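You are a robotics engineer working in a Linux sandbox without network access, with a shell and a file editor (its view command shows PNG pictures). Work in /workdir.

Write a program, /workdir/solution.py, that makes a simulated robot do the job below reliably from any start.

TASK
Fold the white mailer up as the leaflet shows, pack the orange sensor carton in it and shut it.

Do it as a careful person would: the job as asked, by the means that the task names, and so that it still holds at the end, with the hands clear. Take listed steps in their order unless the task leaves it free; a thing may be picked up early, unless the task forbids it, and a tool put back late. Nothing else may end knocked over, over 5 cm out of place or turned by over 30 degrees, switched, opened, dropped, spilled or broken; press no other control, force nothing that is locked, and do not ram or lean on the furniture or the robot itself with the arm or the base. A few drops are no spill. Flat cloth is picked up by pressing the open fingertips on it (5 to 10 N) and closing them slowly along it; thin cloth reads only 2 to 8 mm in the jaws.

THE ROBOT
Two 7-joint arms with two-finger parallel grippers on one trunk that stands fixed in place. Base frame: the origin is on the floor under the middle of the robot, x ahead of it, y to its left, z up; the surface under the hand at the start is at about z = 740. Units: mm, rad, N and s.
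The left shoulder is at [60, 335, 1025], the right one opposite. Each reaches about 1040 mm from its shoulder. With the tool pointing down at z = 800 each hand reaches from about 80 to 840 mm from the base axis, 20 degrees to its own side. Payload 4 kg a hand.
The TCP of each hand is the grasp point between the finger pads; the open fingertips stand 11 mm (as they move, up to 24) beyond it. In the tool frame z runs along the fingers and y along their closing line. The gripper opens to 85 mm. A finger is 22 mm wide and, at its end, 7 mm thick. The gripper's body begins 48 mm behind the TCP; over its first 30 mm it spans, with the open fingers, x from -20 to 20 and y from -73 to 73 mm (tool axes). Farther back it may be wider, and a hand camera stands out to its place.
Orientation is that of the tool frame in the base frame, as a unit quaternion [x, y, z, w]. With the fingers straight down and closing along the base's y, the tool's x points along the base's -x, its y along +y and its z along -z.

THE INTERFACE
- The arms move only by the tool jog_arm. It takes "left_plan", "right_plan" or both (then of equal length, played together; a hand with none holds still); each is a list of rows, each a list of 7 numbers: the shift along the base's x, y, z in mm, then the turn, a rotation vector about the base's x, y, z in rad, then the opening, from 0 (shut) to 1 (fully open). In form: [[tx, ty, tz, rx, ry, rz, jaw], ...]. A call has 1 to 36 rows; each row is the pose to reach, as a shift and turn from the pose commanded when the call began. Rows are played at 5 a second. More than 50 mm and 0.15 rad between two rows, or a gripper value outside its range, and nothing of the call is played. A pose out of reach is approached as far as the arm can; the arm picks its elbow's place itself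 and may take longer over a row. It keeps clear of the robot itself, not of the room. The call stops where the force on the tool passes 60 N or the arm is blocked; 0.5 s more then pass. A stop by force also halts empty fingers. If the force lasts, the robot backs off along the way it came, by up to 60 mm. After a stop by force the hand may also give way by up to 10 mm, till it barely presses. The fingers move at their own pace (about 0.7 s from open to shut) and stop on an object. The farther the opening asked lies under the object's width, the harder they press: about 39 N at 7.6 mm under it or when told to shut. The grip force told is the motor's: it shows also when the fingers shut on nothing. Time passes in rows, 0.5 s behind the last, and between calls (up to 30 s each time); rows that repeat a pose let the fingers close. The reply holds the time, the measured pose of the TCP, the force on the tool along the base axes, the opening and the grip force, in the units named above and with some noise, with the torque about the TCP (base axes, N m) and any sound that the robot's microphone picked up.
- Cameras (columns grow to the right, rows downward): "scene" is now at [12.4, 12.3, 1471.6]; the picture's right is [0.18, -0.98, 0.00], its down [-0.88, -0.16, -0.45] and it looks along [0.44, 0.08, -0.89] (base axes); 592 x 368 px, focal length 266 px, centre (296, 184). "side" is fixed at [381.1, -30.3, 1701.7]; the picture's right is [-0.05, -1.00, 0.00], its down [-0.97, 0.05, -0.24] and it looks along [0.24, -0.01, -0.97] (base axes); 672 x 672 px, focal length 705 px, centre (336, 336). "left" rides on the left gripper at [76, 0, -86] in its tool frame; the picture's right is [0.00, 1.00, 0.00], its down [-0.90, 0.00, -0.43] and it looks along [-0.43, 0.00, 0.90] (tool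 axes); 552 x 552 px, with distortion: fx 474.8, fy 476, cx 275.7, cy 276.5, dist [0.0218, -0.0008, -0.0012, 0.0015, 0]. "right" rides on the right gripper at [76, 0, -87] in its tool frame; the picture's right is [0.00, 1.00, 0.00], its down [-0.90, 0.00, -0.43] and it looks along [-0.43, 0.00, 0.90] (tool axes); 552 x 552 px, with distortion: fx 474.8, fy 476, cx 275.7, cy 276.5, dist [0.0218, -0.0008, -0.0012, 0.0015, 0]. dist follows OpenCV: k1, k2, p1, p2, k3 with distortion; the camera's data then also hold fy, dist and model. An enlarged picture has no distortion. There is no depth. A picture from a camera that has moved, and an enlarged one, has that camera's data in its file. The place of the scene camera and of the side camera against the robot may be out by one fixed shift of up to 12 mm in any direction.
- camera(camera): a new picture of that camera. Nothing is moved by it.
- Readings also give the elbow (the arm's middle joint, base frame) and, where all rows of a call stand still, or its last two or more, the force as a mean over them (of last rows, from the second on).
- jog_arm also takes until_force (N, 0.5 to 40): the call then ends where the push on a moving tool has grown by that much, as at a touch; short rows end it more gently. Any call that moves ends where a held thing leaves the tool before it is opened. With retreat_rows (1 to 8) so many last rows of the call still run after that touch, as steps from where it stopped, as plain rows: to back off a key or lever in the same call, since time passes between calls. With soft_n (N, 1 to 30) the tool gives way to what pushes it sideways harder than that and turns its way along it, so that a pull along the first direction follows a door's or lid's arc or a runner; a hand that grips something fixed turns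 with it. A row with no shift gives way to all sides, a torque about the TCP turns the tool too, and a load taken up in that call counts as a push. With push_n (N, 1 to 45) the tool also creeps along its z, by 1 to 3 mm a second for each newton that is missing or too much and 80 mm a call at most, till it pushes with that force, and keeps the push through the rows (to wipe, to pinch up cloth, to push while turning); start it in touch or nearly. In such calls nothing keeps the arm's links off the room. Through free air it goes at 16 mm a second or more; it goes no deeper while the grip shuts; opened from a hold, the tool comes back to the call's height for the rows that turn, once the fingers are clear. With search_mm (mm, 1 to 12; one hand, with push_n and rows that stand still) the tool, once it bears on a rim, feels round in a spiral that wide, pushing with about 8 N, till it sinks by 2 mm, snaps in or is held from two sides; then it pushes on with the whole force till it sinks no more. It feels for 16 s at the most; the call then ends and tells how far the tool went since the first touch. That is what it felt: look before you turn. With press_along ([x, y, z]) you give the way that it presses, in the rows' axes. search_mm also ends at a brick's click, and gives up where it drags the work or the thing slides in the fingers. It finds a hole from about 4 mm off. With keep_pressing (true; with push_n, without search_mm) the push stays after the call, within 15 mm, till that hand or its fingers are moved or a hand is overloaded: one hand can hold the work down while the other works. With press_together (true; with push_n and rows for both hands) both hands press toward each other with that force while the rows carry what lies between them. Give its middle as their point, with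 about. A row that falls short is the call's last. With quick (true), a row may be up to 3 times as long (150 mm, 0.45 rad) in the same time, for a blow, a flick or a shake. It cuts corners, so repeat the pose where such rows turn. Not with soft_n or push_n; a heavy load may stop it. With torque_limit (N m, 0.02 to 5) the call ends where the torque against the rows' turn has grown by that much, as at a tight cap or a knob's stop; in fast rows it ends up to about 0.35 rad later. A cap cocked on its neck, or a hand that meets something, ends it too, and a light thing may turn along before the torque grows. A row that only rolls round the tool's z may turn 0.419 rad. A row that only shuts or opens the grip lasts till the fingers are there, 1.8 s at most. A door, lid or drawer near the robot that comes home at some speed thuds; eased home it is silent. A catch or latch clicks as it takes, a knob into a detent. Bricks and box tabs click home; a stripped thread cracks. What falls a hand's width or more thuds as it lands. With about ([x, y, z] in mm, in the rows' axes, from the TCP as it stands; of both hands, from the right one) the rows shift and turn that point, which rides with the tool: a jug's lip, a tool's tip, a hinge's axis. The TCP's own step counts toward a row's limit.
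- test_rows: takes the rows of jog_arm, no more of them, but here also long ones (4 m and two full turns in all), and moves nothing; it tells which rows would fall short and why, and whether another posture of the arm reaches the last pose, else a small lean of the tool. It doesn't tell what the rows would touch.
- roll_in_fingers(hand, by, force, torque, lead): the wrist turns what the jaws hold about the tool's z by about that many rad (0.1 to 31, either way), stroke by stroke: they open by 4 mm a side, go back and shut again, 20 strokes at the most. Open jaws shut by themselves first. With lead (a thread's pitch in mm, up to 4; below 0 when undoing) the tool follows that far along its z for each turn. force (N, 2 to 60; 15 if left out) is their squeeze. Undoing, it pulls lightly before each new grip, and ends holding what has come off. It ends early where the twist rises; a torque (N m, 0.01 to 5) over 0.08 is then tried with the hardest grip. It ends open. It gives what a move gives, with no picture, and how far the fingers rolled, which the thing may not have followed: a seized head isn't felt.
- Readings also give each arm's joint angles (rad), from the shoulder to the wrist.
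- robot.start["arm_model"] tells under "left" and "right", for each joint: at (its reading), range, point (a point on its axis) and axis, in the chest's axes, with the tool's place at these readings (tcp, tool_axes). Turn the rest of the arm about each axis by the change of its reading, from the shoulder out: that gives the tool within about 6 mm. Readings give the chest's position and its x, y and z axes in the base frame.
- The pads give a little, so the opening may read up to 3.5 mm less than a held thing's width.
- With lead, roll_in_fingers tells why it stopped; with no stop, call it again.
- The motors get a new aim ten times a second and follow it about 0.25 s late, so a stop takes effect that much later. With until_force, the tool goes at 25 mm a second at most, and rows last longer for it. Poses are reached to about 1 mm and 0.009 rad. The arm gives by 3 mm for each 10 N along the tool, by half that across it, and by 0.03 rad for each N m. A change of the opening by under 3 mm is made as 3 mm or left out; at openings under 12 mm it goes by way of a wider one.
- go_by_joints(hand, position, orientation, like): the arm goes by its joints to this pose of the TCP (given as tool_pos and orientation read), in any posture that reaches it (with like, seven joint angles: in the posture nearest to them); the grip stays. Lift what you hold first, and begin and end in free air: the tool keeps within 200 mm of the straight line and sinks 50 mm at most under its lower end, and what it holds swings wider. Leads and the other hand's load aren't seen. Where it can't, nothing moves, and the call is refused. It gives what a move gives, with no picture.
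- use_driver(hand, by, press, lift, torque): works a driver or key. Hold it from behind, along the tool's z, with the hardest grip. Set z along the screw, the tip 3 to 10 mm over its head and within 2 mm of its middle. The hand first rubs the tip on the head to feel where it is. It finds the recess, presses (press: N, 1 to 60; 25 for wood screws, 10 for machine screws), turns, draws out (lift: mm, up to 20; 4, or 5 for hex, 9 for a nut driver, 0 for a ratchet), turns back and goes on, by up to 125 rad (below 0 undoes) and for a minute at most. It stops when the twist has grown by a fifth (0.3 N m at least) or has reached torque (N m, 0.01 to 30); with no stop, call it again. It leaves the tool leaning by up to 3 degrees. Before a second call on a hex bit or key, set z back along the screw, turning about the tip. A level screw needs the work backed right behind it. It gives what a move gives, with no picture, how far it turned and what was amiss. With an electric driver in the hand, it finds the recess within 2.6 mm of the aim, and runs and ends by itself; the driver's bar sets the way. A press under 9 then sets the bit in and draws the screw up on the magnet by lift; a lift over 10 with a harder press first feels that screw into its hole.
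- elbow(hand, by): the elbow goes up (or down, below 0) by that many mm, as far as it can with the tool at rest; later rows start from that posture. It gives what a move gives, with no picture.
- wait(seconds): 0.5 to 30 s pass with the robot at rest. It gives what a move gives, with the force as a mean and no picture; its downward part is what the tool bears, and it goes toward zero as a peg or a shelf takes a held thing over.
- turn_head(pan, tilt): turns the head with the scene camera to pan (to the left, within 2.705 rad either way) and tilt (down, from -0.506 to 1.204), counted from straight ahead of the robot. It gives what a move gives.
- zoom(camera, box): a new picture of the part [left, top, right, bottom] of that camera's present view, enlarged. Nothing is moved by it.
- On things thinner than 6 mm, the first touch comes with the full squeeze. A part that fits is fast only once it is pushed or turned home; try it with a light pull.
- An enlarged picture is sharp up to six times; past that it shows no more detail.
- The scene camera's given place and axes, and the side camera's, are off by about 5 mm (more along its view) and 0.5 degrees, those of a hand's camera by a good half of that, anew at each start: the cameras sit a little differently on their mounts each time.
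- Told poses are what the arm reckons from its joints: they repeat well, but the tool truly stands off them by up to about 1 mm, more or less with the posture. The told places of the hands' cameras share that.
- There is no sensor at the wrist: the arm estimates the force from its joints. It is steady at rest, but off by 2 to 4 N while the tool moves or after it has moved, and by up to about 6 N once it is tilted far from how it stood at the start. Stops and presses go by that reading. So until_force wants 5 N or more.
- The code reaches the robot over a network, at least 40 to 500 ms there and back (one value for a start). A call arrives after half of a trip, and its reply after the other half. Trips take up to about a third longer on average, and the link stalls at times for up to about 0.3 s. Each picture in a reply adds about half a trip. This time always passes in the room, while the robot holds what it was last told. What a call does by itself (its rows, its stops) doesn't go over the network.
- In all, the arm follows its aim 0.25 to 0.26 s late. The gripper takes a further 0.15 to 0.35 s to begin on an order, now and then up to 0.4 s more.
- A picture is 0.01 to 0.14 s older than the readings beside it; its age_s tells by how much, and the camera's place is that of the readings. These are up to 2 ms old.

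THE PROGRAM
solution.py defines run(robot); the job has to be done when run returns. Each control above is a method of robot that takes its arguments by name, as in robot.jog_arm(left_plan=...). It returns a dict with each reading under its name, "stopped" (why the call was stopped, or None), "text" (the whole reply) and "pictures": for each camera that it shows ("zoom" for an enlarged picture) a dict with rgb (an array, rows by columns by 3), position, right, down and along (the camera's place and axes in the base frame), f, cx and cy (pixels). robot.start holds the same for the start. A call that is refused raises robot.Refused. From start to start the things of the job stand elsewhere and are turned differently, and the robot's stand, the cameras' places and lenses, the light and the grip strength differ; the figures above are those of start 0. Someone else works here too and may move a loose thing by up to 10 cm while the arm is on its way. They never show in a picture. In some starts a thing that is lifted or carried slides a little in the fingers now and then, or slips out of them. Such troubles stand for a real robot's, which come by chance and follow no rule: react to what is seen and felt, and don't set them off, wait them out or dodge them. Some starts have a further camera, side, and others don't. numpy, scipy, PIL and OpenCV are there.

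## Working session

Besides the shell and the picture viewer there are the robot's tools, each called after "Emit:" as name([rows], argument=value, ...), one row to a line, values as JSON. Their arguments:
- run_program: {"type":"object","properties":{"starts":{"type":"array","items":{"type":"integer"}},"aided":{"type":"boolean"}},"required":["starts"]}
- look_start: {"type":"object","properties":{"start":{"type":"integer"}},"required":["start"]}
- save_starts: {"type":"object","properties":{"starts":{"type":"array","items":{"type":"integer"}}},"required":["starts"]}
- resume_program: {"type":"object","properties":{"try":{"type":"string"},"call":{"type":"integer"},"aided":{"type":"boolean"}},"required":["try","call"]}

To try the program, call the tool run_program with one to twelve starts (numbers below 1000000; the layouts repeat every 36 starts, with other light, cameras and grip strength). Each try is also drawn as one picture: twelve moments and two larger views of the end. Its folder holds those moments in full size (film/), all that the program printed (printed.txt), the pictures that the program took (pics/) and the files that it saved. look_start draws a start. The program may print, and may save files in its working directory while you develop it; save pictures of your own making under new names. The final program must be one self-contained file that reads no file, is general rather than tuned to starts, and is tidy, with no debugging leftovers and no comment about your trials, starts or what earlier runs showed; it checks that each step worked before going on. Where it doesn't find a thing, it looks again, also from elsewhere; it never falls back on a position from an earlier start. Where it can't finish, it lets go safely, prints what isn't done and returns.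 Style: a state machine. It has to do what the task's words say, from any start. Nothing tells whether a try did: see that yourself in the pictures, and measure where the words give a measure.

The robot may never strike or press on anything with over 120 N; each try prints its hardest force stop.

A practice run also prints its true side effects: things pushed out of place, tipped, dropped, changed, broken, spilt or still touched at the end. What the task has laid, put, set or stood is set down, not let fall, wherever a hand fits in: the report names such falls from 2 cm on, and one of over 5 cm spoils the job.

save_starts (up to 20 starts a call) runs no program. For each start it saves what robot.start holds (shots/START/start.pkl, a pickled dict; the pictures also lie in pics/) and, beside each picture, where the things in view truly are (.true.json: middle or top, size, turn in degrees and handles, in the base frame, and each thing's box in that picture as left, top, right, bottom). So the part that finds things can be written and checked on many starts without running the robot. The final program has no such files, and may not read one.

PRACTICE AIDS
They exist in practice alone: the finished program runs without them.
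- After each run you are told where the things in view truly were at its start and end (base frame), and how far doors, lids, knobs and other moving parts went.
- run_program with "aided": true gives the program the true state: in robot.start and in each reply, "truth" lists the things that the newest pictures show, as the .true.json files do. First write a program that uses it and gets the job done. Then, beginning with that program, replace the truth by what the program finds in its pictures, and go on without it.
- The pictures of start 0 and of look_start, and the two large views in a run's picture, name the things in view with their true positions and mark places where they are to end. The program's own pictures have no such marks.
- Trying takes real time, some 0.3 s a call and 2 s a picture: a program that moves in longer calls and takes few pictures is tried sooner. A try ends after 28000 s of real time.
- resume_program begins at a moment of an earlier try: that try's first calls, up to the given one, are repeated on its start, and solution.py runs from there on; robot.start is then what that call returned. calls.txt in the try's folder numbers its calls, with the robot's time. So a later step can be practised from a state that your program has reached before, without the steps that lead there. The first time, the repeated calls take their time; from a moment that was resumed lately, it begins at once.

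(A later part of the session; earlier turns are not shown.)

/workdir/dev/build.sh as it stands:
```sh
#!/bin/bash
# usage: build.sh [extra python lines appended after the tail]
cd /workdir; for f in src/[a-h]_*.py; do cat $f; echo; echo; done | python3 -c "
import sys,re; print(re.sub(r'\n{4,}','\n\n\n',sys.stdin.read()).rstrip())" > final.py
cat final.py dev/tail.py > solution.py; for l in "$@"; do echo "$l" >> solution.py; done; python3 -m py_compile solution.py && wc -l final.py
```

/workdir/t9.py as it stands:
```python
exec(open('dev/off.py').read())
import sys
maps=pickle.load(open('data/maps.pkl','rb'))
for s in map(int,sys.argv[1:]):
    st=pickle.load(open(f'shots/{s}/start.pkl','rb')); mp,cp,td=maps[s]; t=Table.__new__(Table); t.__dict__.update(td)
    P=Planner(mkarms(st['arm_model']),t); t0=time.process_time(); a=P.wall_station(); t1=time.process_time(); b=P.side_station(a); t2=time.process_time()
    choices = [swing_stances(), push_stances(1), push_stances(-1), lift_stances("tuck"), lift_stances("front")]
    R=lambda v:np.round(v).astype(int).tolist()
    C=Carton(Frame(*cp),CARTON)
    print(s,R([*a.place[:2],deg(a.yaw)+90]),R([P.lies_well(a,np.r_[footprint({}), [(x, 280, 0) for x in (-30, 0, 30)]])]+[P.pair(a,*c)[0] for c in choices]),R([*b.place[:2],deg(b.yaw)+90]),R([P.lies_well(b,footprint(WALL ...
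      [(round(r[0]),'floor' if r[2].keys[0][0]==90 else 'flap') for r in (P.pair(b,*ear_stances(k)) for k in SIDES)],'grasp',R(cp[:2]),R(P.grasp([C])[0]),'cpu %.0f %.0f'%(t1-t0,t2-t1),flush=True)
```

```bash
cd /workdir; dev/build.sh
```

```text
1881 final.py
```

Emit:
run_program(starts=[79,73,107,76,80,81,84,87,88,91,93,101], aided=true)

```text
start 79: the program ran to its end; ended at 937 s after 413 calls; force stops 0; side effects: none; picture: runs/055_start79/film.png
truly, at the start (base frame, mm): white mailer middle [606.0, -241.0, 741.0], turned -57.0 degrees; orange sensor carton middle [625.0, 54.0, 754.0], turned 46.0 degrees; white mailer inside top [609.0, -239.0, 743.0], turned -57.0 degrees; white mailer left inner wall middle [509.0, -93.0, 741.0], turned to -0.0 degrees (shut 90.0, open 0.0); white mailer left wall top middle [526.0, -118.0, 741.0], turned to -0.0 degrees (shut 90.0, open 0.0); white mailer right front ear middle [599.0, -374.0, 741.0], turned to -0.0 degrees (shut 90.0, open 0.0); white mailer left back ear middle [612.0, -109.0, 741.0], turned to 0.0 degrees (shut 90.0, open 0.0); white mailer left lid wing middle [684.0, -75.0, 741.0], turned to 0.0 degrees (shut 90.0, open 0.0); white mailer front wall middle [540.0, -284.0, 741.0], turned to 0.0 degrees (shut 90.0, open 0.0); white mailer left outer wall middle [542.0, -144.0, 741.0], turned to -0.0 degrees (shut 90.0, open 0.0); white mailer right outer wall middle [669.0, -339.0, 741.0], turned to -0.0 degrees (shut 90.0, open 0.0); white mailer right wall top middle [686.0, -364.0, 741.0], turned to -0.0 degrees (shut 90.0, open 0.0); white mailer left front ear middle [482.0, -194.0, 741.0], turned to -0.0 degrees (shut 90.0, open 0.0); white mailer right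 inner wall middle [702.0, -390.0, 741.0], turned to -0.0 degrees (shut 90.0, open 0.0); white mailer lid middle [737.0, -156.0, 741.0], turned to -0.0 degrees (shut 90.0, open 0.0); white mailer back wall middle [672.0, -198.0, 741.0], turned to -0.0 degrees (shut 90.0, open 0.0)
truly, at the end (base frame, mm): white mailer middle [458.0, -36.0, 741.0], turned -87.0 degrees; orange sensor carton middle [454.0, -30.0, 757.0], turned -86.0 degrees; white mailer inside top [462.0, -35.0, 743.0], turned -87.0 degrees; white mailer right lid wing middle [517.0, -129.0, 847.0], turned to 0.2 degrees (shut 90.0, open 0.0); white mailer right wall top middle [463.0, -121.0, 796.0], turned to 92.1 degrees (shut 90.0, open 0.0); white mailer right outer wall middle [463.0, -124.0, 769.0], turned to 89.5 degrees (shut 90.0, open 0.0); white mailer right front ear middle [434.0, -122.0, 767.0], turned to 89.4 degrees (shut 90.0, open 0.0); white mailer right inner wall middle [463.0, -117.0, 770.0], turned to 87.2 degrees (shut 90.0, open 0.0); white mailer left lid wing middle [506.0, 64.0, 847.0], turned to 0.3 degrees (shut 90.0, open 0.0); white mailer right back ear middle [492.0, -119.0, 768.0], turned to 89.4 degrees (shut 90.0, open 0.0); white mailer tuck flap middle [518.0, -32.0, 920.0], turned to -10.3 degrees (shut 90.0, open 0.0); white mailer lid middle [512.0, -32.0, 846.0], turned to -1.3 degrees (shut 90.0, open 0.0); white mailer left wall top middle [453.0, 50.0, 796.0], turned to 92.7 degrees (shut 90.0, open 0.0); white mailer left outer wall middle [453.0, 53.0, 769.0], turned to 89.5 degrees (shut 90.0, open 0.0); white mailer left front ear middle [424.0, 48.0, 767.0], turned to 89.4 degrees (shut 90.0, open 0.0); white mailer left back ear middle [483.0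, 51.0, 768.0], turned to 89.4 degrees (shut 90.0, open 0.0)
truly, parts that move: white mailer left inner wall turns from 90 (shut) to 0 (open) degrees: -0 at the start, -0 to 109.8 on the way, 86.6 at the end; white mailer left wall top turns from 90 (shut) to 0 (open) degrees: -0 at the start, -2.5 to 96.8 on the way, 92.7 at the end; white mailer right front ear turns from 90 (shut) to 0 (open) degrees: -0 at the start, -44 to 172 on the way, 89.4 at the end; white mailer left back ear turns from 90 (shut) to 0 (open) degrees: 0 at the start, -38.1 to 172 on the way, 89.4 at the end; white mailer left lid wing turns from 90 (shut) to 0 (open) degrees: 0 at the start, 0 to 0.5 on the way, 0.3 at the end; white mailer front wall turns from 90 (shut) to 0 (open) degrees: 0 at the start, 0 to 152.5 on the way, 90.3 at the end; white mailer left outer wall turns from 90 (shut) to 0 (open) degrees: -0 at the start, -2.1 to 90.6 on the way, 89.5 at the end; white mailer right outer wall turns from 90 (shut) to 0 (open) degrees: -0 at the start, -0 to 90.7 on the way, 89.5 at the end
Setback while trying to pack the carton: the carton is no longer where it was
Setback while trying to pack the carton: the carton is no longer where it was
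Setback while trying to pack the carton: the carton is no longer where it was
Setback while trying to pack the carton: the carton is no longer where it was
Not done: pack the carton; bend the wings and the tuck flap; shut the lid
t=936 PACK {'PACK()': 6} @458,-36,-87.0 fr=90 ba=90 tu=-10 Lfe=89 Lbe=89 Lo=90 Lr=93 Li=87 Rfe=89 Rbe=89 Ro=90 Rr=92 Ri=87

start 73: the program ran to its end; ended at 1069 s after 482 calls; force stops 0; side effects: none; picture: runs/055_start73/film.png
truly, at the start (base frame, mm): white mailer middle [568.0, -67.0, 741.0], turned -149.0 degrees; orange sensor carton middle [616.0, 205.0, 754.0], turned -42.0 degrees; white mailer inside top [570.0, -70.0, 743.0], turned -149.0 degrees; white mailer right wall top middle [442.0, -143.0, 741.0], turned to -0.0 degrees (shut 90.0, open 0.0); white mailer right inner wall middle [417.0, -159.0, 741.0], turned to -0.0 degrees (shut 90.0, open 0.0); white mailer right outer wall middle [469.0, -127.0, 741.0], turned to -0.0 degrees (shut 90.0, open 0.0); white mailer right front ear middle [436.0, -56.0, 741.0], turned to -0.0 degrees (shut 90.0, open 0.0); white mailer right back ear middle [517.0, -189.0, 741.0], turned to 0.0 degrees (shut 90.0, open 0.0); mailer leaflet middle [844.0, 203.0, 873.0], turned -52.0 degrees; white mailer left front ear middle [619.0, 56.0, 741.0], turned to -0.0 degrees (shut 90.0, open 0.0); white mailer right lid wing middle [567.0, -251.0, 741.0], turned to 0.0 degrees (shut 90.0, open 0.0); white mailer front wall middle [527.0, 1.0, 741.0], turned to 0.0 degrees (shut 90.0, open 0.0); white mailer back wall middle [609.0, -134.0, 741.0], turned to -0.0 degrees (shut 90.0, open 0.0); white mailer lid middle [649.0, -200.0, 741.0], turned to -0.0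 degrees (shut 90.0, open 0.0); white mailer left inner wall middle [719.0, 26.0, 741.0], turned to -0.0 degrees (shut 90.0, open 0.0); white mailer left wall top middle [693.0, 10.0, 741.0], turned to -0.0 degrees (shut 90.0, open 0.0)
truly, at the end (base frame, mm): white mailer middle [418.0, 21.0, 741.0], turned -90.0 degrees; orange sensor carton middle [418.0, 27.0, 757.0], turned -91.0 degrees; white mailer left wall top middle [419.0, 106.0, 796.0], turned to 93.6 degrees (shut 90.0, open 0.0); white mailer left outer wall middle [419.0, 110.0, 769.0], turned to 89.5 degrees (shut 90.0, open 0.0); white mailer left front ear middle [389.0, 106.0, 768.0], turned to 89.5 degrees (shut 90.0, open 0.0); white mailer left back ear middle [447.0, 106.0, 767.0], turned to 89.4 degrees (shut 90.0, open 0.0); white mailer left inner wall middle [419.0, 102.0, 769.0], turned to 85.7 degrees (shut 90.0, open 0.0); white mailer left lid wing middle [420.0, 93.0, 775.0], turned to 103.2 degrees (shut 90.0, open 0.0); white mailer right wall top middle [418.0, -64.0, 796.0], turned to 90.6 degrees (shut 90.0, open 0.0); white mailer right outer wall middle [418.0, -68.0, 769.0], turned to 89.5 degrees (shut 90.0, open 0.0); white mailer right back ear middle [446.0, -64.0, 767.0], turned to 89.4 degrees (shut 90.0, open 0.0); white mailer right front ear middle [388.0, -64.0, 768.0], turned to 89.4 degrees (shut 90.0, open 0.0); white mailer right inner wall middle [418.0, -60.0, 770.0], turned to 88.7 degrees (shut 90.0, open 0.0); white mailer right lid wing middle [419.0, -52.0, 775.0], turned to 103.0 degrees (shut 90.0, open 0.0)
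truly, parts that move: white mailer right wall top turns from 90 (shut) to 0 (open) degrees: -0 at the start, -3 to 90.9 on the way, 90.6 at the end; white mailer right inner wall turns from 90 (shut) to 0 (open) degrees: -0 at the start, -0 to 109 on the way, 88.7 at the end; white mailer right outer wall turns from 90 (shut) to 0 (open) degrees: -0 at the start, -2 to 91.1 on the way, 89.5 at the end; white mailer right front ear turns from 90 (shut) to 0 (open) degrees: -0 at the start, -43.9 to 172 on the way, 89.4 at the end; white mailer right back ear turns from 90 (shut) to 0 (open) degrees: 0 at the start, -32.2 to 172 on the way, 89.4 at the end; white mailer left front ear turns from 90 (shut) to 0 (open) degrees: -0 at the start, -43.9 to 172 on the way, 89.5 at the end; white mailer right lid wing turns from 90 (shut) to 0 (open) degrees: 0 at the start, -0.5 to 172 on the way, 103 at the end; white mailer front wall turns from 90 (shut) to 0 (open) degrees: 0 at the start, 0 to 152.5 on the way, 89.4 at the end
The carton is packed and the mailer is shut.
t=1068 SHUT {'FOLD_EARS(1,)': 2, 'STEER(1,)': 2, 'SHUT()': 2} @418,21,-90.0 fr=89 ba=91 li=92 tu=88 Lfe=90 Lbe=89 Lo=90 Lr=94 Li=86 Lw=103 Rfe=89 Rbe=89 Ro=90 Rr=91 Ri=89 Rw=103

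start 107: the program ran to its end; ended at 977 s after 419 calls; force stops 0; side effects: none; picture: runs/055_start107/film.png
truly, at the start (base frame, mm): white mailer middle [423.0, -141.0, 741.0], turned -10.0 degrees; orange sensor carton middle [630.0, 123.0, 754.0], turned 179.0 degrees; white mailer inside top [423.0, -137.0, 743.0], turned -10.0 degrees; white mailer tuck flap middle [463.0, 86.0, 741.0], turned to -0.0 degrees (shut 90.0, open 0.0); white mailer right lid wing middle [546.0, -3.0, 741.0], turned to 0.0 degrees (shut 90.0, open 0.0); white mailer lid middle [450.0, 13.0, 741.0], turned to -0.0 degrees (shut 90.0, open 0.0); white mailer left lid wing middle [355.0, 31.0, 741.0], turned to 0.0 degrees (shut 90.0, open 0.0); white mailer right back ear middle [542.0, -83.0, 741.0], turned to 0.0 degrees (shut 90.0, open 0.0); white mailer back wall middle [437.0, -63.0, 741.0], turned to -0.0 degrees (shut 90.0, open 0.0); white mailer front wall middle [409.0, -218.0, 741.0], turned to 0.0 degrees (shut 90.0, open 0.0); white mailer right front ear middle [515.0, -236.0, 741.0], turned to -0.0 degrees (shut 90.0, open 0.0); blue plug middle [464.0, -490.0, 746.0], turned -90.0 degrees; white mailer left back ear middle [331.0, -46.0, 741.0], turned to 0.0 degrees (shut 90.0, open 0.0); white mailer left front ear middle [304.0, -199.0, 741.0], turned to -0.0 degrees (shut 90.0, open 0.0); white mailer right outer wall middle [537.0, -161.0, 741.0], turned to -0.0 degrees (shut 90.0, open 0.0); blue patch lead middle [362.0, -513.0, 742.0]
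truly, at the end (base frame, mm): white mailer middle [439.0, -29.0, 741.0], turned -88.0 degrees; orange sensor carton middle [439.0, -23.0, 757.0], turned -89.0 degrees; white mailer inside top [443.0, -29.0, 743.0], turned -88.0 degrees; blue plug middle [464.0, -490.0, 746.0], turned -90.0 degrees; blue patch lead middle [362.0, -513.0, 742.0]; blue plug middle [488.0, -533.0, 746.0], turned -90.0 degrees; green plug middle [464.0, -576.0, 746.0], turned -90.0 degrees; green patch lead middle [363.0, -599.0, 742.0]; green plug middle [488.0, -619.0, 746.0], turned -90.0 degrees; white mailer right wall top middle [441.0, -115.0, 796.0], turned to 91.3 degrees (shut 90.0, open 0.0); white mailer right outer wall middle [441.0, -118.0, 769.0], turned to 89.5 degrees (shut 90.0, open 0.0); white mailer right front ear middle [412.0, -115.0, 768.0], turned to 89.4 degrees (shut 90.0, open 0.0); white mailer right inner wall middle [441.0, -111.0, 770.0], turned to 88.0 degrees (shut 90.0, open 0.0); yellow plug middle [464.0, -662.0, 746.0], turned -90.0 degrees; white mailer right back ear middle [470.0, -114.0, 767.0], turned to 89.4 degrees (shut 90.0, open 0.0); white mailer right lid wing middle [442.0, -102.0, 775.0], turned to 103.1 degrees (shut 90.0, open 0.0)
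truly, parts that move: white mailer tuck flap turns from 90 (shut) to 0 (open) degrees: -0 at the start, -51.9 to 115.7 on the way, 88.1 at the end; white mailer right lid wing turns from 90 (shut) to 0 (open) degrees: 0 at the start, 0 to 172 on the way, 103.1 at the end; white mailer lid turns from 90 (shut) to 0 (open) degrees: -0 at the start, -10.4 to 91.4 on the way, 91.4 at the end; white mailer left lid wing turns from 90 (shut) to 0 (open) degrees: 0 at the start, -0.5 to 172 on the way, 103.3 at the end; white mailer right back ear turns from 90 (shut) to 0 (open) degrees: 0 at the start, -47.6 to 172 on the way, 89.4 at the end; white mailer back wall turns from 90 (shut) to 0 (open) degrees: -0 at the start, -0.1 to 153.3 on the way, 91.2 at the end; white mailer front wall turns from 90 (shut) to 0 (open) degrees: 0 at the start, 0 to 153.8 on the way, 89.2 at the end; white mailer right front ear turns from 90 (shut) to 0 (open) degrees: -0 at the start, -48.9 to 172 on the way, 89.4 at the end
Setback while trying to put the carton out of the way: the fingers don't have the carton
The carton is packed and the mailer is shut.
t=976 SHUT {'PARK()': 2} @439,-29,-88.0 fr=89 ba=91 li=91 tu=88 Lfe=89 Lbe=89 Lo=90 Lr=92 Li=87 Lw=103 Rfe=89 Rbe=89 Ro=90 Rr=91 Ri=88 Rw=103

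start 76: the program ran to its end; ended at 889 s after 393 calls; force stops 0; side effects: none; picture: runs/055_start76/film.png
truly, at the start (base frame, mm): white mailer middle [471.0, -152.0, 741.0], turned -173.0 degrees; orange sensor carton middle [677.0, 131.0, 754.0], turned -20.0 degrees; white mailer inside top [471.0, -156.0, 743.0], turned -173.0 degrees; white mailer tuck flap middle [498.0, -381.0, 741.0], turned to -0.0 degrees (shut 90.0, open 0.0); white mailer lid middle [489.0, -308.0, 741.0], turned to -0.0 degrees (shut 90.0, open 0.0); white mailer left lid wing middle [585.0, -297.0, 741.0], turned to 0.0 degrees (shut 90.0, open 0.0); white mailer back wall middle [480.0, -231.0, 741.0], turned to -0.0 degrees (shut 90.0, open 0.0); white mailer right lid wing middle [393.0, -320.0, 741.0], turned to 0.0 degrees (shut 90.0, open 0.0); blue plug middle [563.0, -490.0, 746.0], turned -90.0 degrees; white mailer left back ear middle [587.0, -217.0, 741.0], turned to 0.0 degrees (shut 90.0, open 0.0); blue patch lead middle [462.0, -513.0, 742.0]; white mailer right back ear middle [373.0, -242.0, 741.0], turned to 0.0 degrees (shut 90.0, open 0.0); blue plug middle [587.0, -534.0, 746.0], turned -90.0 degrees; white mailer left outer wall middle [586.0, -139.0, 741.0], turned to -0.0 degrees (shut 90.0, open 0.0); green plug middle [563.0, -576.0, 746.0], turned -90.0 degrees; white mailer left wall top middle [617.0, -135.0, 741.0], turned to -0.0 degrees (shut 90.0, open 0.0)
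truly, at the end (base frame, mm): white mailer middle [406.0, -29.0, 741.0], turned -91.0 degrees; orange sensor carton middle [405.0, -20.0, 757.0], turned 89.0 degrees; white mailer inside top [410.0, -29.0, 743.0], turned -91.0 degrees; blue patch lead middle [462.0, -513.0, 742.0]; blue plug middle [563.0, -490.0, 746.0], turned -90.0 degrees; green patch lead middle [462.0, -599.0, 742.0]; blue plug middle [587.0, -534.0, 746.0], turned -90.0 degrees; green plug middle [563.0, -576.0, 746.0], turned -90.0 degrees; white mailer right wall top middle [404.0, -114.0, 796.0], turned to 92.0 degrees (shut 90.0, open 0.0); white mailer right outer wall middle [404.0, -117.0, 769.0], turned to 89.5 degrees (shut 90.0, open 0.0); white mailer right back ear middle [433.0, -114.0, 767.0], turned to 89.4 degrees (shut 90.0, open 0.0); white mailer right inner wall middle [404.0, -110.0, 770.0], turned to 87.2 degrees (shut 90.0, open 0.0); white mailer right front ear middle [375.0, -113.0, 768.0], turned to 89.4 degrees (shut 90.0, open 0.0); white mailer right lid wing middle [405.0, -101.0, 775.0], turned to 103.1 degrees (shut 90.0, open 0.0); green plug middle [587.0, -620.0, 746.0], turned -90.0 degrees; yellow patch lead middle [462.0, -686.0, 742.0]
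truly, parts that move: white mailer tuck flap turns from 90 (shut) to 0 (open) degrees: -0 at the start, -52.2 to 116.3 on the way, 88.1 at the end; white mailer lid turns from 90 (shut) to 0 (open) degrees: -0 at the start, -9.7 to 91.4 on the way, 91.4 at the end; white mailer left lid wing turns from 90 (shut) to 0 (open) degrees: 0 at the start, -0.7 to 172 on the way, 103.2 at the end; white mailer back wall turns from 90 (shut) to 0 (open) degrees: -0 at the start, -0 to 150.4 on the way, 91.1 at the end; white mailer right lid wing turns from 90 (shut) to 0 (open) degrees: 0 at the start, 0 to 172 on the way, 103.1 at the end; white mailer left back ear turns from 90 (shut) to 0 (open) degrees: 0 at the start, -36.6 to 172 on the way, 89.4 at the end; white mailer right back ear turns from 90 (shut) to 0 (open) degrees: 0 at the start, -36.6 to 172 on the way, 89.4 at the end; white mailer left outer wall turns from 90 (shut) to 0 (open) degrees: -0 at the start, -0.1 to 90.6 on the way, 89.5 at the end
The carton is packed and the mailer is shut.
t=888 SHUT {} @406,-29,-91.0 fr=89 ba=91 li=91 tu=88 Lfe=89 Lbe=89 Lo=90 Lr=92 Li=87 Lw=103 Rfe=89 Rbe=89 Ro=90 Rr=92 Ri=87 Rw=103

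start 80: the program ran to its end; ended at 100 s after 36 calls; force stops 0; side effects: none; picture: runs/055_start80/film.png
truly, at the start (base frame, mm): white mailer middle [480.0, 12.0, 741.0], turned -62.0 degrees; orange sensor carton middle [485.0, 282.0, 754.0], turned -104.0 degrees; white mailer inside top [484.0, 14.0, 743.0], turned -62.0 degrees; white mailer right wall top middle [550.0, -118.0, 741.0], turned to -0.0 degrees (shut 90.0, open 0.0); white mailer right inner wall middle [564.0, -144.0, 741.0], turned to -0.0 degrees (shut 90.0, open 0.0); white mailer right outer wall middle [535.0, -90.0, 741.0], turned to -0.0 degrees (shut 90.0, open 0.0); white mailer right front ear middle [463.0, -119.0, 741.0], turned to -0.0 degrees (shut 90.0, open 0.0); white mailer right back ear middle [599.0, -46.0, 741.0], turned to 0.0 degrees (shut 90.0, open 0.0); white mailer front wall middle [411.0, -25.0, 741.0], turned to 0.0 degrees (shut 90.0, open 0.0); mailer leaflet middle [784.0, 336.0, 873.0], turned -51.0 degrees; white mailer left lid wing middle [573.0, 171.0, 741.0], turned to 0.0 degrees (shut 90.0, open 0.0); white mailer back wall middle [550.0, 49.0, 741.0], turned to -0.0 degrees (shut 90.0, open 0.0); white mailer right lid wing middle [664.0, 1.0, 741.0], turned to 0.0 degrees (shut 90.0, open 0.0); white mailer left inner wall middle [397.0, 168.0, 741.0], turned to -0.0 degrees (shut 90.0, open 0.0); white mailer left back ear middle [498.0, 143.0, 741.0], turned to 0.0 degrees (shut 90.0, open 0.0); white mailer left wall top middle [411.0, 141.0, 741.0], turned to -0.0 degrees (shut 90.0, open 0.0)
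truly, at the end (base frame, mm): white mailer middle [480.0, 12.0, 741.0], turned -62.0 degrees; orange sensor carton middle [485.0, 282.0, 754.0], turned -104.0 degrees; white mailer inside top [484.0, 14.0, 743.0], turned -62.0 degrees; white mailer left inner wall middle [397.0, 168.0, 741.0], turned to -0.0 degrees (shut 90.0, open 0.0); white mailer left wall top middle [411.0, 141.0, 741.0], turned to -0.0 degrees (shut 90.0, open 0.0); white mailer left back ear middle [498.0, 143.0, 741.0], turned to 0.0 degrees (shut 90.0, open 0.0); white mailer left lid wing middle [573.0, 171.0, 741.0], turned to 0.0 degrees (shut 90.0, open 0.0); white mailer right front ear middle [463.0, -119.0, 741.0], turned to -0.0 degrees (shut 90.0, open 0.0); white mailer left outer wall middle [425.0, 114.0, 741.0], turned to -0.0 degrees (shut 90.0, open 0.0); white mailer right inner wall middle [564.0, -144.0, 741.0], turned to -0.0 degrees (shut 90.0, open 0.0); mailer leaflet middle [784.0, 336.0, 873.0], turned -51.0 degrees; white mailer right wall top middle [550.0, -118.0, 741.0], turned to -0.0 degrees (shut 90.0, open 0.0); white mailer right outer wall middle [535.0, -90.0, 741.0], turned to -0.0 degrees (shut 90.0, open 0.0); white mailer left front ear middle [361.0, 70.0, 741.0], turned to -0.0 degrees (shut 90.0, open 0.0)
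truly, parts that move: white mailer right wall top turns from 90 (shut) to 0 (open) degrees: -0 at the start, -0 to -0 on the way, -0 at the end; white mailer right inner wall turns from 90 (shut) to 0 (open) degrees: -0 at the start, -0 to -0 on the way, -0 at the end; white mailer right outer wall turns from 90 (shut) to 0 (open) degrees: -0 at the start, -0 to -0 on the way, -0 at the end; white mailer right front ear turns from 90 (shut) to 0 (open) degrees: -0 at the start, -0 to -0 on the way, -0 at the end; white mailer right back ear turns from 90 (shut) to 0 (open) degrees: 0 at the start, 0 to 0 on the way, 0 at the end; white mailer front wall turns from 90 (shut) to 0 (open) degrees: 0 at the start, 0 to 0 on the way, 0 at the end; white mailer left lid wing turns from 90 (shut) to 0 (open) degrees: 0 at the start, 0 to 0 on the way, 0 at the end; white mailer back wall turns from 90 (shut) to 0 (open) degrees: -0 at the start, -0 to -0 on the way, -0 at the end
Setback while trying to put the carton out of the way: there is no place for the carton out of the way
Setback while trying to put the carton out of the way: there is no place for the carton out of the way
Setback while trying to put the carton out of the way: there is no place for the carton out of the way
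Setback while trying to put the carton out of the way: there is no place for the carton out of the way
Setback while trying to put the carton out of the way: there is no place for the carton out of the way
Not done: put the carton out of the way; lift a flap; slide the mailer into reach; raise the back wall; crease a wall till it stands; fold the ears in; raise a side wall; roll a side wall over into its slot; pack the carton; bend the wings and the tuck flap; shut the lid
t=100 PARK {'PARK()': 6} @480,12,-62.0

start 81: the program ran to its end; ended at 1057 s after 410 calls; force stops 0; side effects: none; picture: runs/055_start81/film.png
truly, at the start (base frame, mm): white mailer middle [552.0, 11.0, 741.0], turned -63.0 degrees; orange sensor carton middle [529.0, 302.0, 754.0], turned 174.0 degrees; white mailer inside top [556.0, 13.0, 743.0], turned -63.0 degrees; white mailer right front ear middle [532.0, -120.0, 741.0], turned to -0.0 degrees (shut 90.0, open 0.0); white mailer right outer wall middle [605.0, -92.0, 741.0], turned to -0.0 degrees (shut 90.0, open 0.0); white mailer right wall top middle [619.0, -119.0, 741.0], turned to -0.0 degrees (shut 90.0, open 0.0); white mailer front wall middle [482.0, -25.0, 741.0], turned to 0.0 degrees (shut 90.0, open 0.0); white mailer right inner wall middle [633.0, -146.0, 741.0], turned to -0.0 degrees (shut 90.0, open 0.0); white mailer right back ear middle [670.0, -49.0, 741.0], turned to 0.0 degrees (shut 90.0, open 0.0); mailer leaflet middle [777.0, 366.0, 873.0], turned -43.0 degrees; white mailer left inner wall middle [471.0, 168.0, 741.0], turned to -0.0 degrees (shut 90.0, open 0.0); white mailer back wall middle [623.0, 47.0, 741.0], turned to -0.0 degrees (shut 90.0, open 0.0); white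 mailer left wall top middle [485.0, 142.0, 741.0], turned to -0.0 degrees (shut 90.0, open 0.0); white mailer left back ear middle [572.0, 142.0, 741.0], turned to 0.0 degrees (shut 90.0, open 0.0); white mailer left front ear middle [434.0, 71.0, 741.0], turned to -0.0 degrees (shut 90.0, open 0.0); white mailer left lid wing middle [647.0, 169.0, 741.0], turned to 0.0 degrees (shut 90.0, open 0.0)
truly, at the end (base frame, mm): white mailer middle [487.0, 13.0, 741.0], turned -82.0 degrees; orange sensor carton middle [484.0, 23.0, 757.0], turned -82.0 degrees; white mailer inside top [491.0, 14.0, 743.0], turned -82.0 degrees; white mailer left wall top middle [476.0, 98.0, 796.0], turned to 91.2 degrees (shut 90.0, open 0.0); white mailer left outer wall middle [475.0, 101.0, 769.0], turned to 89.5 degrees (shut 90.0, open 0.0); white mailer left front ear middle [447.0, 94.0, 768.0], turned to 89.4 degrees (shut 90.0, open 0.0); white mailer left inner wall middle [476.0, 94.0, 770.0], turned to 88.0 degrees (shut 90.0, open 0.0); white mailer left back ear middle [504.0, 102.0, 767.0], turned to 89.4 degrees (shut 90.0, open 0.0); mailer leaflet middle [777.0, 366.0, 873.0], turned -43.0 degrees; white mailer left lid wing middle [478.0, 85.0, 775.0], turned to 103.3 degrees (shut 90.0, open 0.0); white mailer right wall top middle [499.0, -71.0, 796.0], turned to 92.1 degrees (shut 90.0, open 0.0); white mailer right outer wall middle [499.0, -74.0, 769.0], turned to 89.5 degrees (shut 90.0, open 0.0); white mailer right inner wall middle [498.0, -67.0, 770.0], turned to 87.2 degrees (shut 90.0, open 0.0); white mailer right lid wing middle [498.0, -58.0, 775.0], turned to 103.2 degrees (shut 90.0, open 0.0); white mailer right back ear middle [527.0, -67.0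, 767.0], turned to 89.4 degrees (shut 90.0, open 0.0)
truly, parts that move: white mailer right front ear turns from 90 (shut) to 0 (open) degrees: -0 at the start, -43.6 to 172 on the way, 89.4 at the end; white mailer right outer wall turns from 90 (shut) to 0 (open) degrees: -0 at the start, -2 to 90.6 on the way, 89.5 at the end; white mailer right wall top turns from 90 (shut) to 0 (open) degrees: -0 at the start, -2.6 to 97.8 on the way, 92.1 at the end; white mailer front wall turns from 90 (shut) to 0 (open) degrees: 0 at the start, 0 to 152.4 on the way, 89.2 at the end; white mailer right inner wall turns from 90 (shut) to 0 (open) degrees: -0 at the start, -0 to 108.6 on the way, 87.2 at the end; white mailer right back ear turns from 90 (shut) to 0 (open) degrees: 0 at the start, -30.4 to 172 on the way, 89.4 at the end; white mailer left inner wall turns from 90 (shut) to 0 (open) degrees: -0 at the start, -0.1 to 110.3 on the way, 88 at the end; white mailer back wall turns from 90 (shut) to 0 (open) degrees: -0 at the start, -0 to 148.9 on the way, 91.2 at the end
The carton is packed and the mailer is shut.
t=1056 SHUT {} @487,13,-82.0 fr=89 ba=91 li=91 tu=88 Lfe=89 Lbe=89 Lo=90 Lr=91 Li=88 Lw=103 Rfe=89 Rbe=89 Ro=90 Rr=92 Ri=87 Rw=103

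start 84: the program ran to its end; ended at 909 s after 417 calls; force stops 0; side effects: none; picture: runs/055_start84/film.png
truly, at the start (base frame, mm): white mailer middle [592.0, -158.0, 741.0], turned -141.0 degrees; orange sensor carton middle [528.0, 74.0, 754.0], turned -70.0 degrees; white mailer inside top [594.0, -162.0, 743.0], turned -141.0 degrees; white mailer right lid wing middle [615.0, -341.0, 741.0], turned to 0.0 degrees (shut 90.0, open 0.0); white mailer right back ear middle [557.0, -286.0, 741.0], turned to 0.0 degrees (shut 90.0, open 0.0); white mailer right wall top middle [478.0, -251.0, 741.0], turned to -0.0 degrees (shut 90.0, open 0.0); white mailer right inner wall middle [454.0, -270.0, 741.0], turned to -0.0 degrees (shut 90.0, open 0.0); white mailer right outer wall middle [502.0, -232.0, 741.0], turned to -0.0 degrees (shut 90.0, open 0.0); white mailer lid middle [690.0, -280.0, 741.0], turned to -0.0 degrees (shut 90.0, open 0.0); white mailer back wall middle [642.0, -220.0, 741.0], turned to -0.0 degrees (shut 90.0, open 0.0); white mailer tuck flap middle [737.0, -337.0, 741.0], turned to -0.0 degrees (shut 90.0, open 0.0); white mailer right front ear middle [460.0, -166.0, 741.0], turned to -0.0 degrees (shut 90.0, open 0.0); white mailer left lid wing middle [766.0, -220.0, 741.0], turned to 0.0 degrees (shut 90.0, open 0.0); white mailer front wall middle [542.0, -97.0, 741.0], turned to 0.0 degrees (shut 90.0, open 0.0); white mailer left back ear middle [724.0, -151.0, 741.0], turned to 0.0 degrees (shut 90.0, open 0.0); white mailer left outer wall middle [682.0, -85.0, 741.0], turned to -0.0 degrees (shut 90.0, open 0.0)
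truly, at the end (base frame, mm): white mailer middle [442.0, -28.0, 741.0], turned -92.0 degrees; orange sensor carton middle [442.0, -20.0, 757.0], turned 88.0 degrees; white mailer inside top [446.0, -29.0, 743.0], turned -92.0 degrees; white mailer right wall top middle [439.0, -114.0, 796.0], turned to 91.9 degrees (shut 90.0, open 0.0); white mailer right outer wall middle [439.0, -117.0, 769.0], turned to 89.5 degrees (shut 90.0, open 0.0); white mailer right front ear middle [409.0, -112.0, 768.0], turned to 89.4 degrees (shut 90.0, open 0.0); white mailer right inner wall middle [439.0, -110.0, 770.0], turned to 87.3 degrees (shut 90.0, open 0.0); white mailer right back ear middle [467.0, -114.0, 767.0], turned to 89.4 degrees (shut 90.0, open 0.0); white mailer right lid wing middle [440.0, -101.0, 775.0], turned to 103.2 degrees (shut 90.0, open 0.0); white mailer left wall top middle [445.0, 57.0, 796.0], turned to 92.7 degrees (shut 90.0, open 0.0); white mailer left outer wall middle [445.0, 60.0, 769.0], turned to 89.5 degrees (shut 90.0, open 0.0); white mailer left front ear middle [415.0, 58.0, 768.0], turned to 89.4 degrees (shut 90.0, open 0.0); white mailer left inner wall middle [445.0, 53.0, 769.0], turned to 86.6 degrees (shut 90.0, open 0.0); white mailer left back ear middle [473.0, 56.0, 767.0], turned to 89.4 degrees (shut 90.0, open 0.0); white mailer left lid wing middle [445.0, 44.0, 775.0], turned to 103.2 degrees (shut 90.0, open 0.0); white mailer lid middle [442.0, -28.0, 794.0], turned to 91.4 degrees (shut 90.0, open 0.0)
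truly, parts that move: white mailer right lid wing turns from 90 (shut) to 0 (open) degrees: 0 at the start, 0 to 172 on the way, 103.2 at the end; white mailer right back ear turns from 90 (shut) to 0 (open) degrees: 0 at the start, -33.7 to 172 on the way, 89.4 at the end; white mailer right wall top turns from 90 (shut) to 0 (open) degrees: -0 at the start, -2.4 to 94.8 on the way, 91.9 at the end; white mailer right inner wall turns from 90 (shut) to 0 (open) degrees: -0 at the start, -0.1 to 109.9 on the way, 87.3 at the end; white mailer right outer wall turns from 90 (shut) to 0 (open) degrees: -0 at the start, -0.7 to 90.6 on the way, 89.5 at the end; white mailer lid turns from 90 (shut) to 0 (open) degrees: -0 at the start, -9.7 to 91.4 on the way, 91.4 at the end; white mailer back wall turns from 90 (shut) to 0 (open) degrees: -0 at the start, -0.1 to 149.7 on the way, 91.2 at the end; white mailer tuck flap turns from 90 (shut) to 0 (open) degrees: -0 at the start, -52.4 to 115.8 on the way, 88.1 at the end
The carton is packed and the mailer is shut.
t=908 SHUT {} @442,-28,-92.0 fr=89 ba=91 li=91 tu=88 Lfe=89 Lbe=89 Lo=90 Lr=93 Li=87 Lw=103 Rfe=89 Rbe=89 Ro=90 Rr=92 Ri=87 Rw=103

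start 87: the program ran to its end; ended at 890 s after 399 calls; force stops 0; side effects: none; picture: runs/055_start87/film.png
truly, at the start (base frame, mm): white mailer middle [620.0, -192.0, 741.0], turned -19.0 degrees; orange sensor carton middle [551.0, 68.0, 754.0], turned 37.0 degrees; white mailer inside top [622.0, -189.0, 743.0], turned -19.0 degrees; white mailer front wall middle [595.0, -267.0, 741.0], turned to 0.0 degrees (shut 90.0, open 0.0); white mailer left front ear middle [494.0, -231.0, 741.0], turned to -0.0 degrees (shut 90.0, open 0.0); white mailer left lid wing middle [580.0, -12.0, 741.0], turned to 0.0 degrees (shut 90.0, open 0.0); white mailer right front ear middle [697.0, -301.0, 741.0], turned to -0.0 degrees (shut 90.0, open 0.0); white mailer left back ear middle [544.0, -84.0, 741.0], turned to 0.0 degrees (shut 90.0, open 0.0); white mailer left outer wall middle [511.0, -155.0, 741.0], turned to -0.0 degrees (shut 90.0, open 0.0); white mailer left wall top middle [482.0, -145.0, 741.0], turned to -0.0 degrees (shut 90.0, open 0.0); white mailer left inner wall middle [453.0, -135.0, 741.0], turned to -0.0 degrees (shut 90.0, open 0.0); white mailer tuck flap middle [695.0, 25.0, 741.0], turned to -0.0 degrees (shut 90.0, open 0.0); white mailer lid middle [671.0, -44.0, 741.0], turned to -0.0 degrees (shut 90.0, open 0.0); white mailer right outer wall middle [730.0, -230.0, 741.0], turned to -0.0 degrees (shut 90.0, open 0.0); white mailer right wall top middle [759.0, -240.0, 741.0], turned to -0.0 degrees (shut 90.0, open 0.0); white mailer back wall middle [646.0, -117.0, 741.0], turned to -0.0 degrees (shut 90.0, open 0.0)
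truly, at the end (base frame, mm): white mailer middle [452.0, -50.0, 741.0], turned -89.0 degrees; orange sensor carton middle [451.0, -45.0, 757.0], turned 91.0 degrees; white mailer inside top [456.0, -50.0, 743.0], turned -89.0 degrees; white mailer right wall top middle [454.0, -135.0, 796.0], turned to 92.5 degrees (shut 90.0, open 0.0); white mailer right outer wall middle [454.0, -139.0, 769.0], turned to 89.5 degrees (shut 90.0, open 0.0); white mailer right front ear middle [424.0, -136.0, 768.0], turned to 89.4 degrees (shut 90.0, open 0.0); white mailer right inner wall middle [454.0, -132.0, 770.0], turned to 86.7 degrees (shut 90.0, open 0.0); white mailer right lid wing middle [454.0, -123.0, 775.0], turned to 103.1 degrees (shut 90.0, open 0.0); white mailer right back ear middle [482.0, -135.0, 767.0], turned to 89.4 degrees (shut 90.0, open 0.0); white mailer lid middle [453.0, -50.0, 794.0], turned to 91.4 degrees (shut 90.0, open 0.0); white mailer left wall top middle [451.0, 35.0, 796.0], turned to 93.3 degrees (shut 90.0, open 0.0); white mailer front wall middle [400.0, -51.0, 769.0], turned to 89.2 degrees (shut 90.0, open 0.0); white mailer tuck flap middle [403.0, -51.0, 768.0], turned to 88.1 degrees (shut 90.0, open 0.0)
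truly, parts that move: white mailer front wall turns from 90 (shut) to 0 (open) degrees: 0 at the start, 0 to 152.1 on the way, 89.2 at the end; white mailer left front ear turns from 90 (shut) to 0 (open) degrees: -0 at the start, -42.3 to 172 on the way, 89.4 at the end; white mailer left lid wing turns from 90 (shut) to 0 (open) degrees: 0 at the start, 0 to 172 on the way, 103.2 at the end; white mailer right front ear turns from 90 (shut) to 0 (open) degrees: -0 at the start, -42.3 to 172 on the way, 89.4 at the end; white mailer left back ear turns from 90 (shut) to 0 (open) degrees: 0 at the start, -37.4 to 172 on the way, 89.4 at the end; white mailer left outer wall turns from 90 (shut) to 0 (open) degrees: -0 at the start, -0.8 to 90.6 on the way, 89.5 at the end; white mailer left wall top turns from 90 (shut) to 0 (open) degrees: -0 at the start, -2.4 to 96.3 on the way, 93.3 at the end; white mailer left inner wall turns from 90 (shut) to 0 (open) degrees: -0 at the start, -0 to 110.7 on the way, 86 at the end
The carton is packed and the mailer is shut.
t=890 SHUT {} @452,-50,-89.0 fr=89 ba=91 li=91 tu=88 Lfe=89 Lbe=89 Lo=90 Lr=93 Li=86 Lw=103 Rfe=89 Rbe=89 Ro=90 Rr=92 Ri=87 Rw=103

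start 88: the program ran to its end; ended at 962 s after 414 calls; force stops 0; side effects: none; picture: runs/055_start88/film.png
truly, at the start (base frame, mm): white mailer middle [364.0, -143.0, 741.0], turned -99.0 degrees; orange sensor carton middle [562.0, 128.0, 754.0], turned -123.0 degrees; white mailer inside top [368.0, -144.0, 743.0], turned -99.0 degrees; blue plug middle [514.0, -440.0, 746.0], turned -90.0 degrees; blue plug middle [538.0, -483.0, 746.0], turned -90.0 degrees; white mailer right lid wing middle [503.0, -264.0, 741.0], turned to 0.0 degrees (shut 90.0, open 0.0); green plug middle [514.0, -526.0, 746.0], turned -90.0 degrees; blue patch lead middle [412.0, -463.0, 742.0]; white mailer right back ear middle [423.0, -262.0, 741.0], turned to 0.0 degrees (shut 90.0, open 0.0); green plug middle [538.0, -569.0, 746.0], turned -90.0 degrees; white mailer tuck flap middle [591.0, -181.0, 741.0], turned to -0.0 degrees (shut 90.0, open 0.0); white mailer lid middle [519.0, -169.0, 741.0], turned to -0.0 degrees (shut 90.0, open 0.0); green patch lead middle [413.0, -549.0, 742.0]; white mailer right inner wall middle [335.0, -318.0, 741.0], turned to -0.0 degrees (shut 90.0, open 0.0); white mailer right wall top middle [340.0, -288.0, 741.0], turned to -0.0 degrees (shut 90.0, open 0.0); yellow plug middle [514.0, -612.0, 746.0], turned -90.0 degrees
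truly, at the end (base frame, mm): white mailer middle [440.0, -23.0, 741.0], turned -91.0 degrees; orange sensor carton middle [438.0, -12.0, 757.0], turned 88.0 degrees; white mailer inside top [444.0, -23.0, 743.0], turned -91.0 degrees; blue patch lead middle [412.0, -463.0, 742.0]; blue plug middle [514.0, -440.0, 746.0], turned -90.0 degrees; blue plug middle [538.0, -483.0, 746.0], turned -90.0 degrees; green patch lead middle [413.0, -549.0, 742.0]; green plug middle [514.0, -526.0, 746.0], turned -90.0 degrees; green plug middle [538.0, -569.0, 746.0], turned -90.0 degrees; yellow plug middle [514.0, -612.0, 746.0], turned -90.0 degrees; yellow patch lead middle [413.0, -635.0, 742.0]; white mailer right wall top middle [438.0, -108.0, 796.0], turned to 91.2 degrees (shut 90.0, open 0.0); white mailer right outer wall middle [438.0, -112.0, 769.0], turned to 89.5 degrees (shut 90.0, open 0.0); white mailer right front ear middle [409.0, -107.0, 768.0], turned to 89.4 degrees (shut 90.0, open 0.0); white mailer right inner wall middle [438.0, -104.0, 770.0], turned to 88.0 degrees (shut 90.0, open 0.0); white mailer right back ear middle [467.0, -109.0, 767.0], turned to 89.4 degrees (shut 90.0, open 0.0)
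truly, parts that move: white mailer right lid wing turns from 90 (shut) to 0 (open) degrees: 0 at the start, 0 to 172 on the way, 103.1 at the end; white mailer right back ear turns from 90 (shut) to 0 (open) degrees: 0 at the start, -41.9 to 172 on the way, 89.4 at the end; white mailer tuck flap turns from 90 (shut) to 0 (open) degrees: -0 at the start, -50.5 to 116.4 on the way, 88 at the end; white mailer lid turns from 90 (shut) to 0 (open) degrees: -0 at the start, -8.5 to 91.5 on the way, 91.5 at the end; white mailer right inner wall turns from 90 (shut) to 0 (open) degrees: -0 at the start, -0 to 109.5 on the way, 88 at the end; white mailer right wall top turns from 90 (shut) to 0 (open) degrees: -0 at the start, -2.4 to 93.6 on the way, 91.2 at the end; white mailer right outer wall turns from 90 (shut) to 0 (open) degrees: -0 at the start, -2 to 90.8 on the way, 89.5 at the end; white mailer right front ear turns from 90 (shut) to 0 (open) degrees: -0 at the start, -43 to 172 on the way, 89.4 at the end
The carton is packed and the mailer is shut.
t=961 SHUT {} @440,-23,-91.0 fr=89 ba=91 li=92 tu=88 Lfe=89 Lbe=89 Lo=90 Lr=93 Li=87 Lw=103 Rfe=89 Rbe=89 Ro=90 Rr=91 Ri=88 Rw=103

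start 91: the program ran to its end; ended at 935 s after 411 calls; force stops 0; side effects: none; picture: runs/055_start91/film.png
truly, at the start (base frame, mm): white mailer middle [436.0, -41.0, 741.0], turned -53.0 degrees; orange sensor carton middle [426.0, 220.0, 754.0], turned 154.0 degrees; white mailer inside top [439.0, -39.0, 743.0], turned -53.0 degrees; white mailer right inner wall middle [542.0, -183.0, 741.0], turned to 0.0 degrees (shut 90.0, open 0.0); white mailer right wall top middle [524.0, -159.0, 741.0], turned to -0.0 degrees (shut 90.0, open 0.0); white mailer right front ear middle [438.0, -174.0, 741.0], turned to -0.0 degrees (shut 90.0, open 0.0); white mailer right outer wall middle [505.0, -134.0, 741.0], turned to -0.0 degrees (shut 90.0, open 0.0); white mailer right back ear middle [563.0, -81.0, 741.0], turned to 0.0 degrees (shut 90.0, open 0.0); white mailer left lid wing middle [504.0, 130.0, 741.0], turned to 0.0 degrees (shut 90.0, open 0.0); white mailer front wall middle [373.0, -88.0, 741.0], turned to -0.0 degrees (shut 90.0, open 0.0); mailer leaflet middle [743.0, 279.0, 873.0], turned -38.0 degrees; white mailer left back ear middle [434.0, 91.0, 741.0], turned to 0.0 degrees (shut 90.0, open 0.0); white mailer back wall middle [500.0, 6.0, 741.0], turned to -0.0 degrees (shut 90.0, open 0.0); white mailer right lid wing middle [620.0, -25.0, 741.0], turned to 0.0 degrees (shut 90.0, open 0.0); white mailer left inner wall middle [331.0, 101.0, 741.0], turned to -0.0 degrees (shut 90.0, open 0.0); white mailer tuck flap middle [621.0, 96.0, 741.0], turned to -0.0 degrees (shut 90.0, open 0.0)
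truly, at the end (base frame, mm): white mailer middle [428.0, 57.0, 741.0], turned -84.0 degrees; orange sensor carton middle [429.0, 47.0, 757.0], turned 97.0 degrees; white mailer inside top [432.0, 58.0, 743.0], turned -84.0 degrees; white mailer left wall top middle [419.0, 142.0, 796.0], turned to 93.6 degrees (shut 90.0, open 0.0); white mailer left outer wall middle [418.0, 145.0, 769.0], turned to 89.5 degrees (shut 90.0, open 0.0); white mailer left back ear middle [447.0, 145.0, 767.0], turned to 89.4 degrees (shut 90.0, open 0.0); white mailer left inner wall middle [419.0, 138.0, 769.0], turned to 85.6 degrees (shut 90.0, open 0.0); white mailer left front ear middle [389.0, 139.0, 768.0], turned to 89.4 degrees (shut 90.0, open 0.0); white mailer left lid wing middle [421.0, 129.0, 775.0], turned to 103.2 degrees (shut 90.0, open 0.0); mailer leaflet middle [743.0, 279.0, 873.0], turned -38.0 degrees; white mailer lid middle [429.0, 57.0, 794.0], turned to 91.5 degrees (shut 90.0, open 0.0); white mailer back wall middle [479.0, 63.0, 769.0], turned to 90.9 degrees (shut 90.0, open 0.0); white mailer tuck flap middle [380.0, 52.0, 768.0], turned to 88.0 degrees (shut 90.0, open 0.0); white mailer front wall middle [377.0, 52.0, 769.0], turned to 89.6 degrees (shut 90.0, open 0.0); white mailer right wall top middle [437.0, -27.0, 796.0], turned to 91.1 degrees (shut 90.0, open 0.0)
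truly, parts that move: white mailer right inner wall turns from 90 (shut) to 0 (open) degrees: 0 at the start, 0 to 110.4 on the way, 88.1 at the end; white mailer right wall top turns from 90 (shut) to 0 (open) degrees: -0 at the start, -2.5 to 93.4 on the way, 91.1 at the end; white mailer right front ear turns from 90 (shut) to 0 (open) degrees: -0 at the start, -48 to 172 on the way, 89.4 at the end; white mailer right outer wall turns from 90 (shut) to 0 (open) degrees: -0 at the start, -2 to 90.9 on the way, 89.5 at the end; white mailer right back ear turns from 90 (shut) to 0 (open) degrees: 0 at the start, -29.5 to 172 on the way, 89.4 at the end; white mailer left lid wing turns from 90 (shut) to 0 (open) degrees: 0 at the start, 0 to 172 on the way, 103.2 at the end; white mailer front wall turns from 90 (shut) to 0 (open) degrees: -0 at the start, -0 to 153.6 on the way, 89.6 at the end; white mailer left back ear turns from 90 (shut) to 0 (open) degrees: 0 at the start, -29.5 to 172 on the way, 89.4 at the end
The carton is packed and the mailer is shut.
t=935 SHUT {} @428,57,-84.0 fr=90 ba=91 li=92 tu=88 Lfe=89 Lbe=89 Lo=90 Lr=94 Li=86 Lw=103 Rfe=89 Rbe=89 Ro=90 Rr=91 Ri=88 Rw=103

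start 93: the program ran to its end; ended at 920 s after 427 calls; force stops 0; side effects: none; picture: runs/055_start93/film.png
truly, at the start (base frame, mm): white mailer middle [607.0, -163.0, 741.0], turned -79.0 degrees; orange sensor carton middle [477.0, 64.0, 754.0], turned -38.0 degrees; white mailer inside top [611.0, -162.0, 743.0], turned -79.0 degrees; white mailer right front ear middle [551.0, -283.0, 741.0], turned to -0.0 degrees (shut 90.0, open 0.0); white mailer front wall middle [529.0, -178.0, 741.0], turned to 0.0 degrees (shut 90.0, open 0.0); white mailer right outer wall middle [629.0, -277.0, 741.0], turned to -0.0 degrees (shut 90.0, open 0.0); white mailer right wall top middle [635.0, -307.0, 741.0], turned to -0.0 degrees (shut 90.0, open 0.0); white mailer right inner wall middle [641.0, -337.0, 741.0], turned to -0.0 degrees (shut 90.0, open 0.0); white mailer left inner wall middle [573.0, 11.0, 741.0], turned to -0.0 degrees (shut 90.0, open 0.0); white mailer left front ear middle [510.0, -73.0, 741.0], turned to -0.0 degrees (shut 90.0, open 0.0); white mailer left wall top middle [578.0, -19.0, 741.0], turned to -0.0 degrees (shut 90.0, open 0.0); white mailer left outer wall middle [584.0, -49.0, 741.0], turned to -0.0 degrees (shut 90.0, open 0.0); white mailer right back ear middle [703.0, -253.0, 741.0], turned to 0.0 degrees (shut 90.0, open 0.0); white mailer back wall middle [684.0, -148.0, 741.0], turned to -0.0 degrees (shut 90.0, open 0.0); white mailer left back ear middle [662.0, -43.0, 741.0], turned to 0.0 degrees (shut 90.0, open 0.0); white mailer right lid wing middle [779.0, -228.0, 741.0], turned to 0.0 degrees (shut 90.0, open 0.0)
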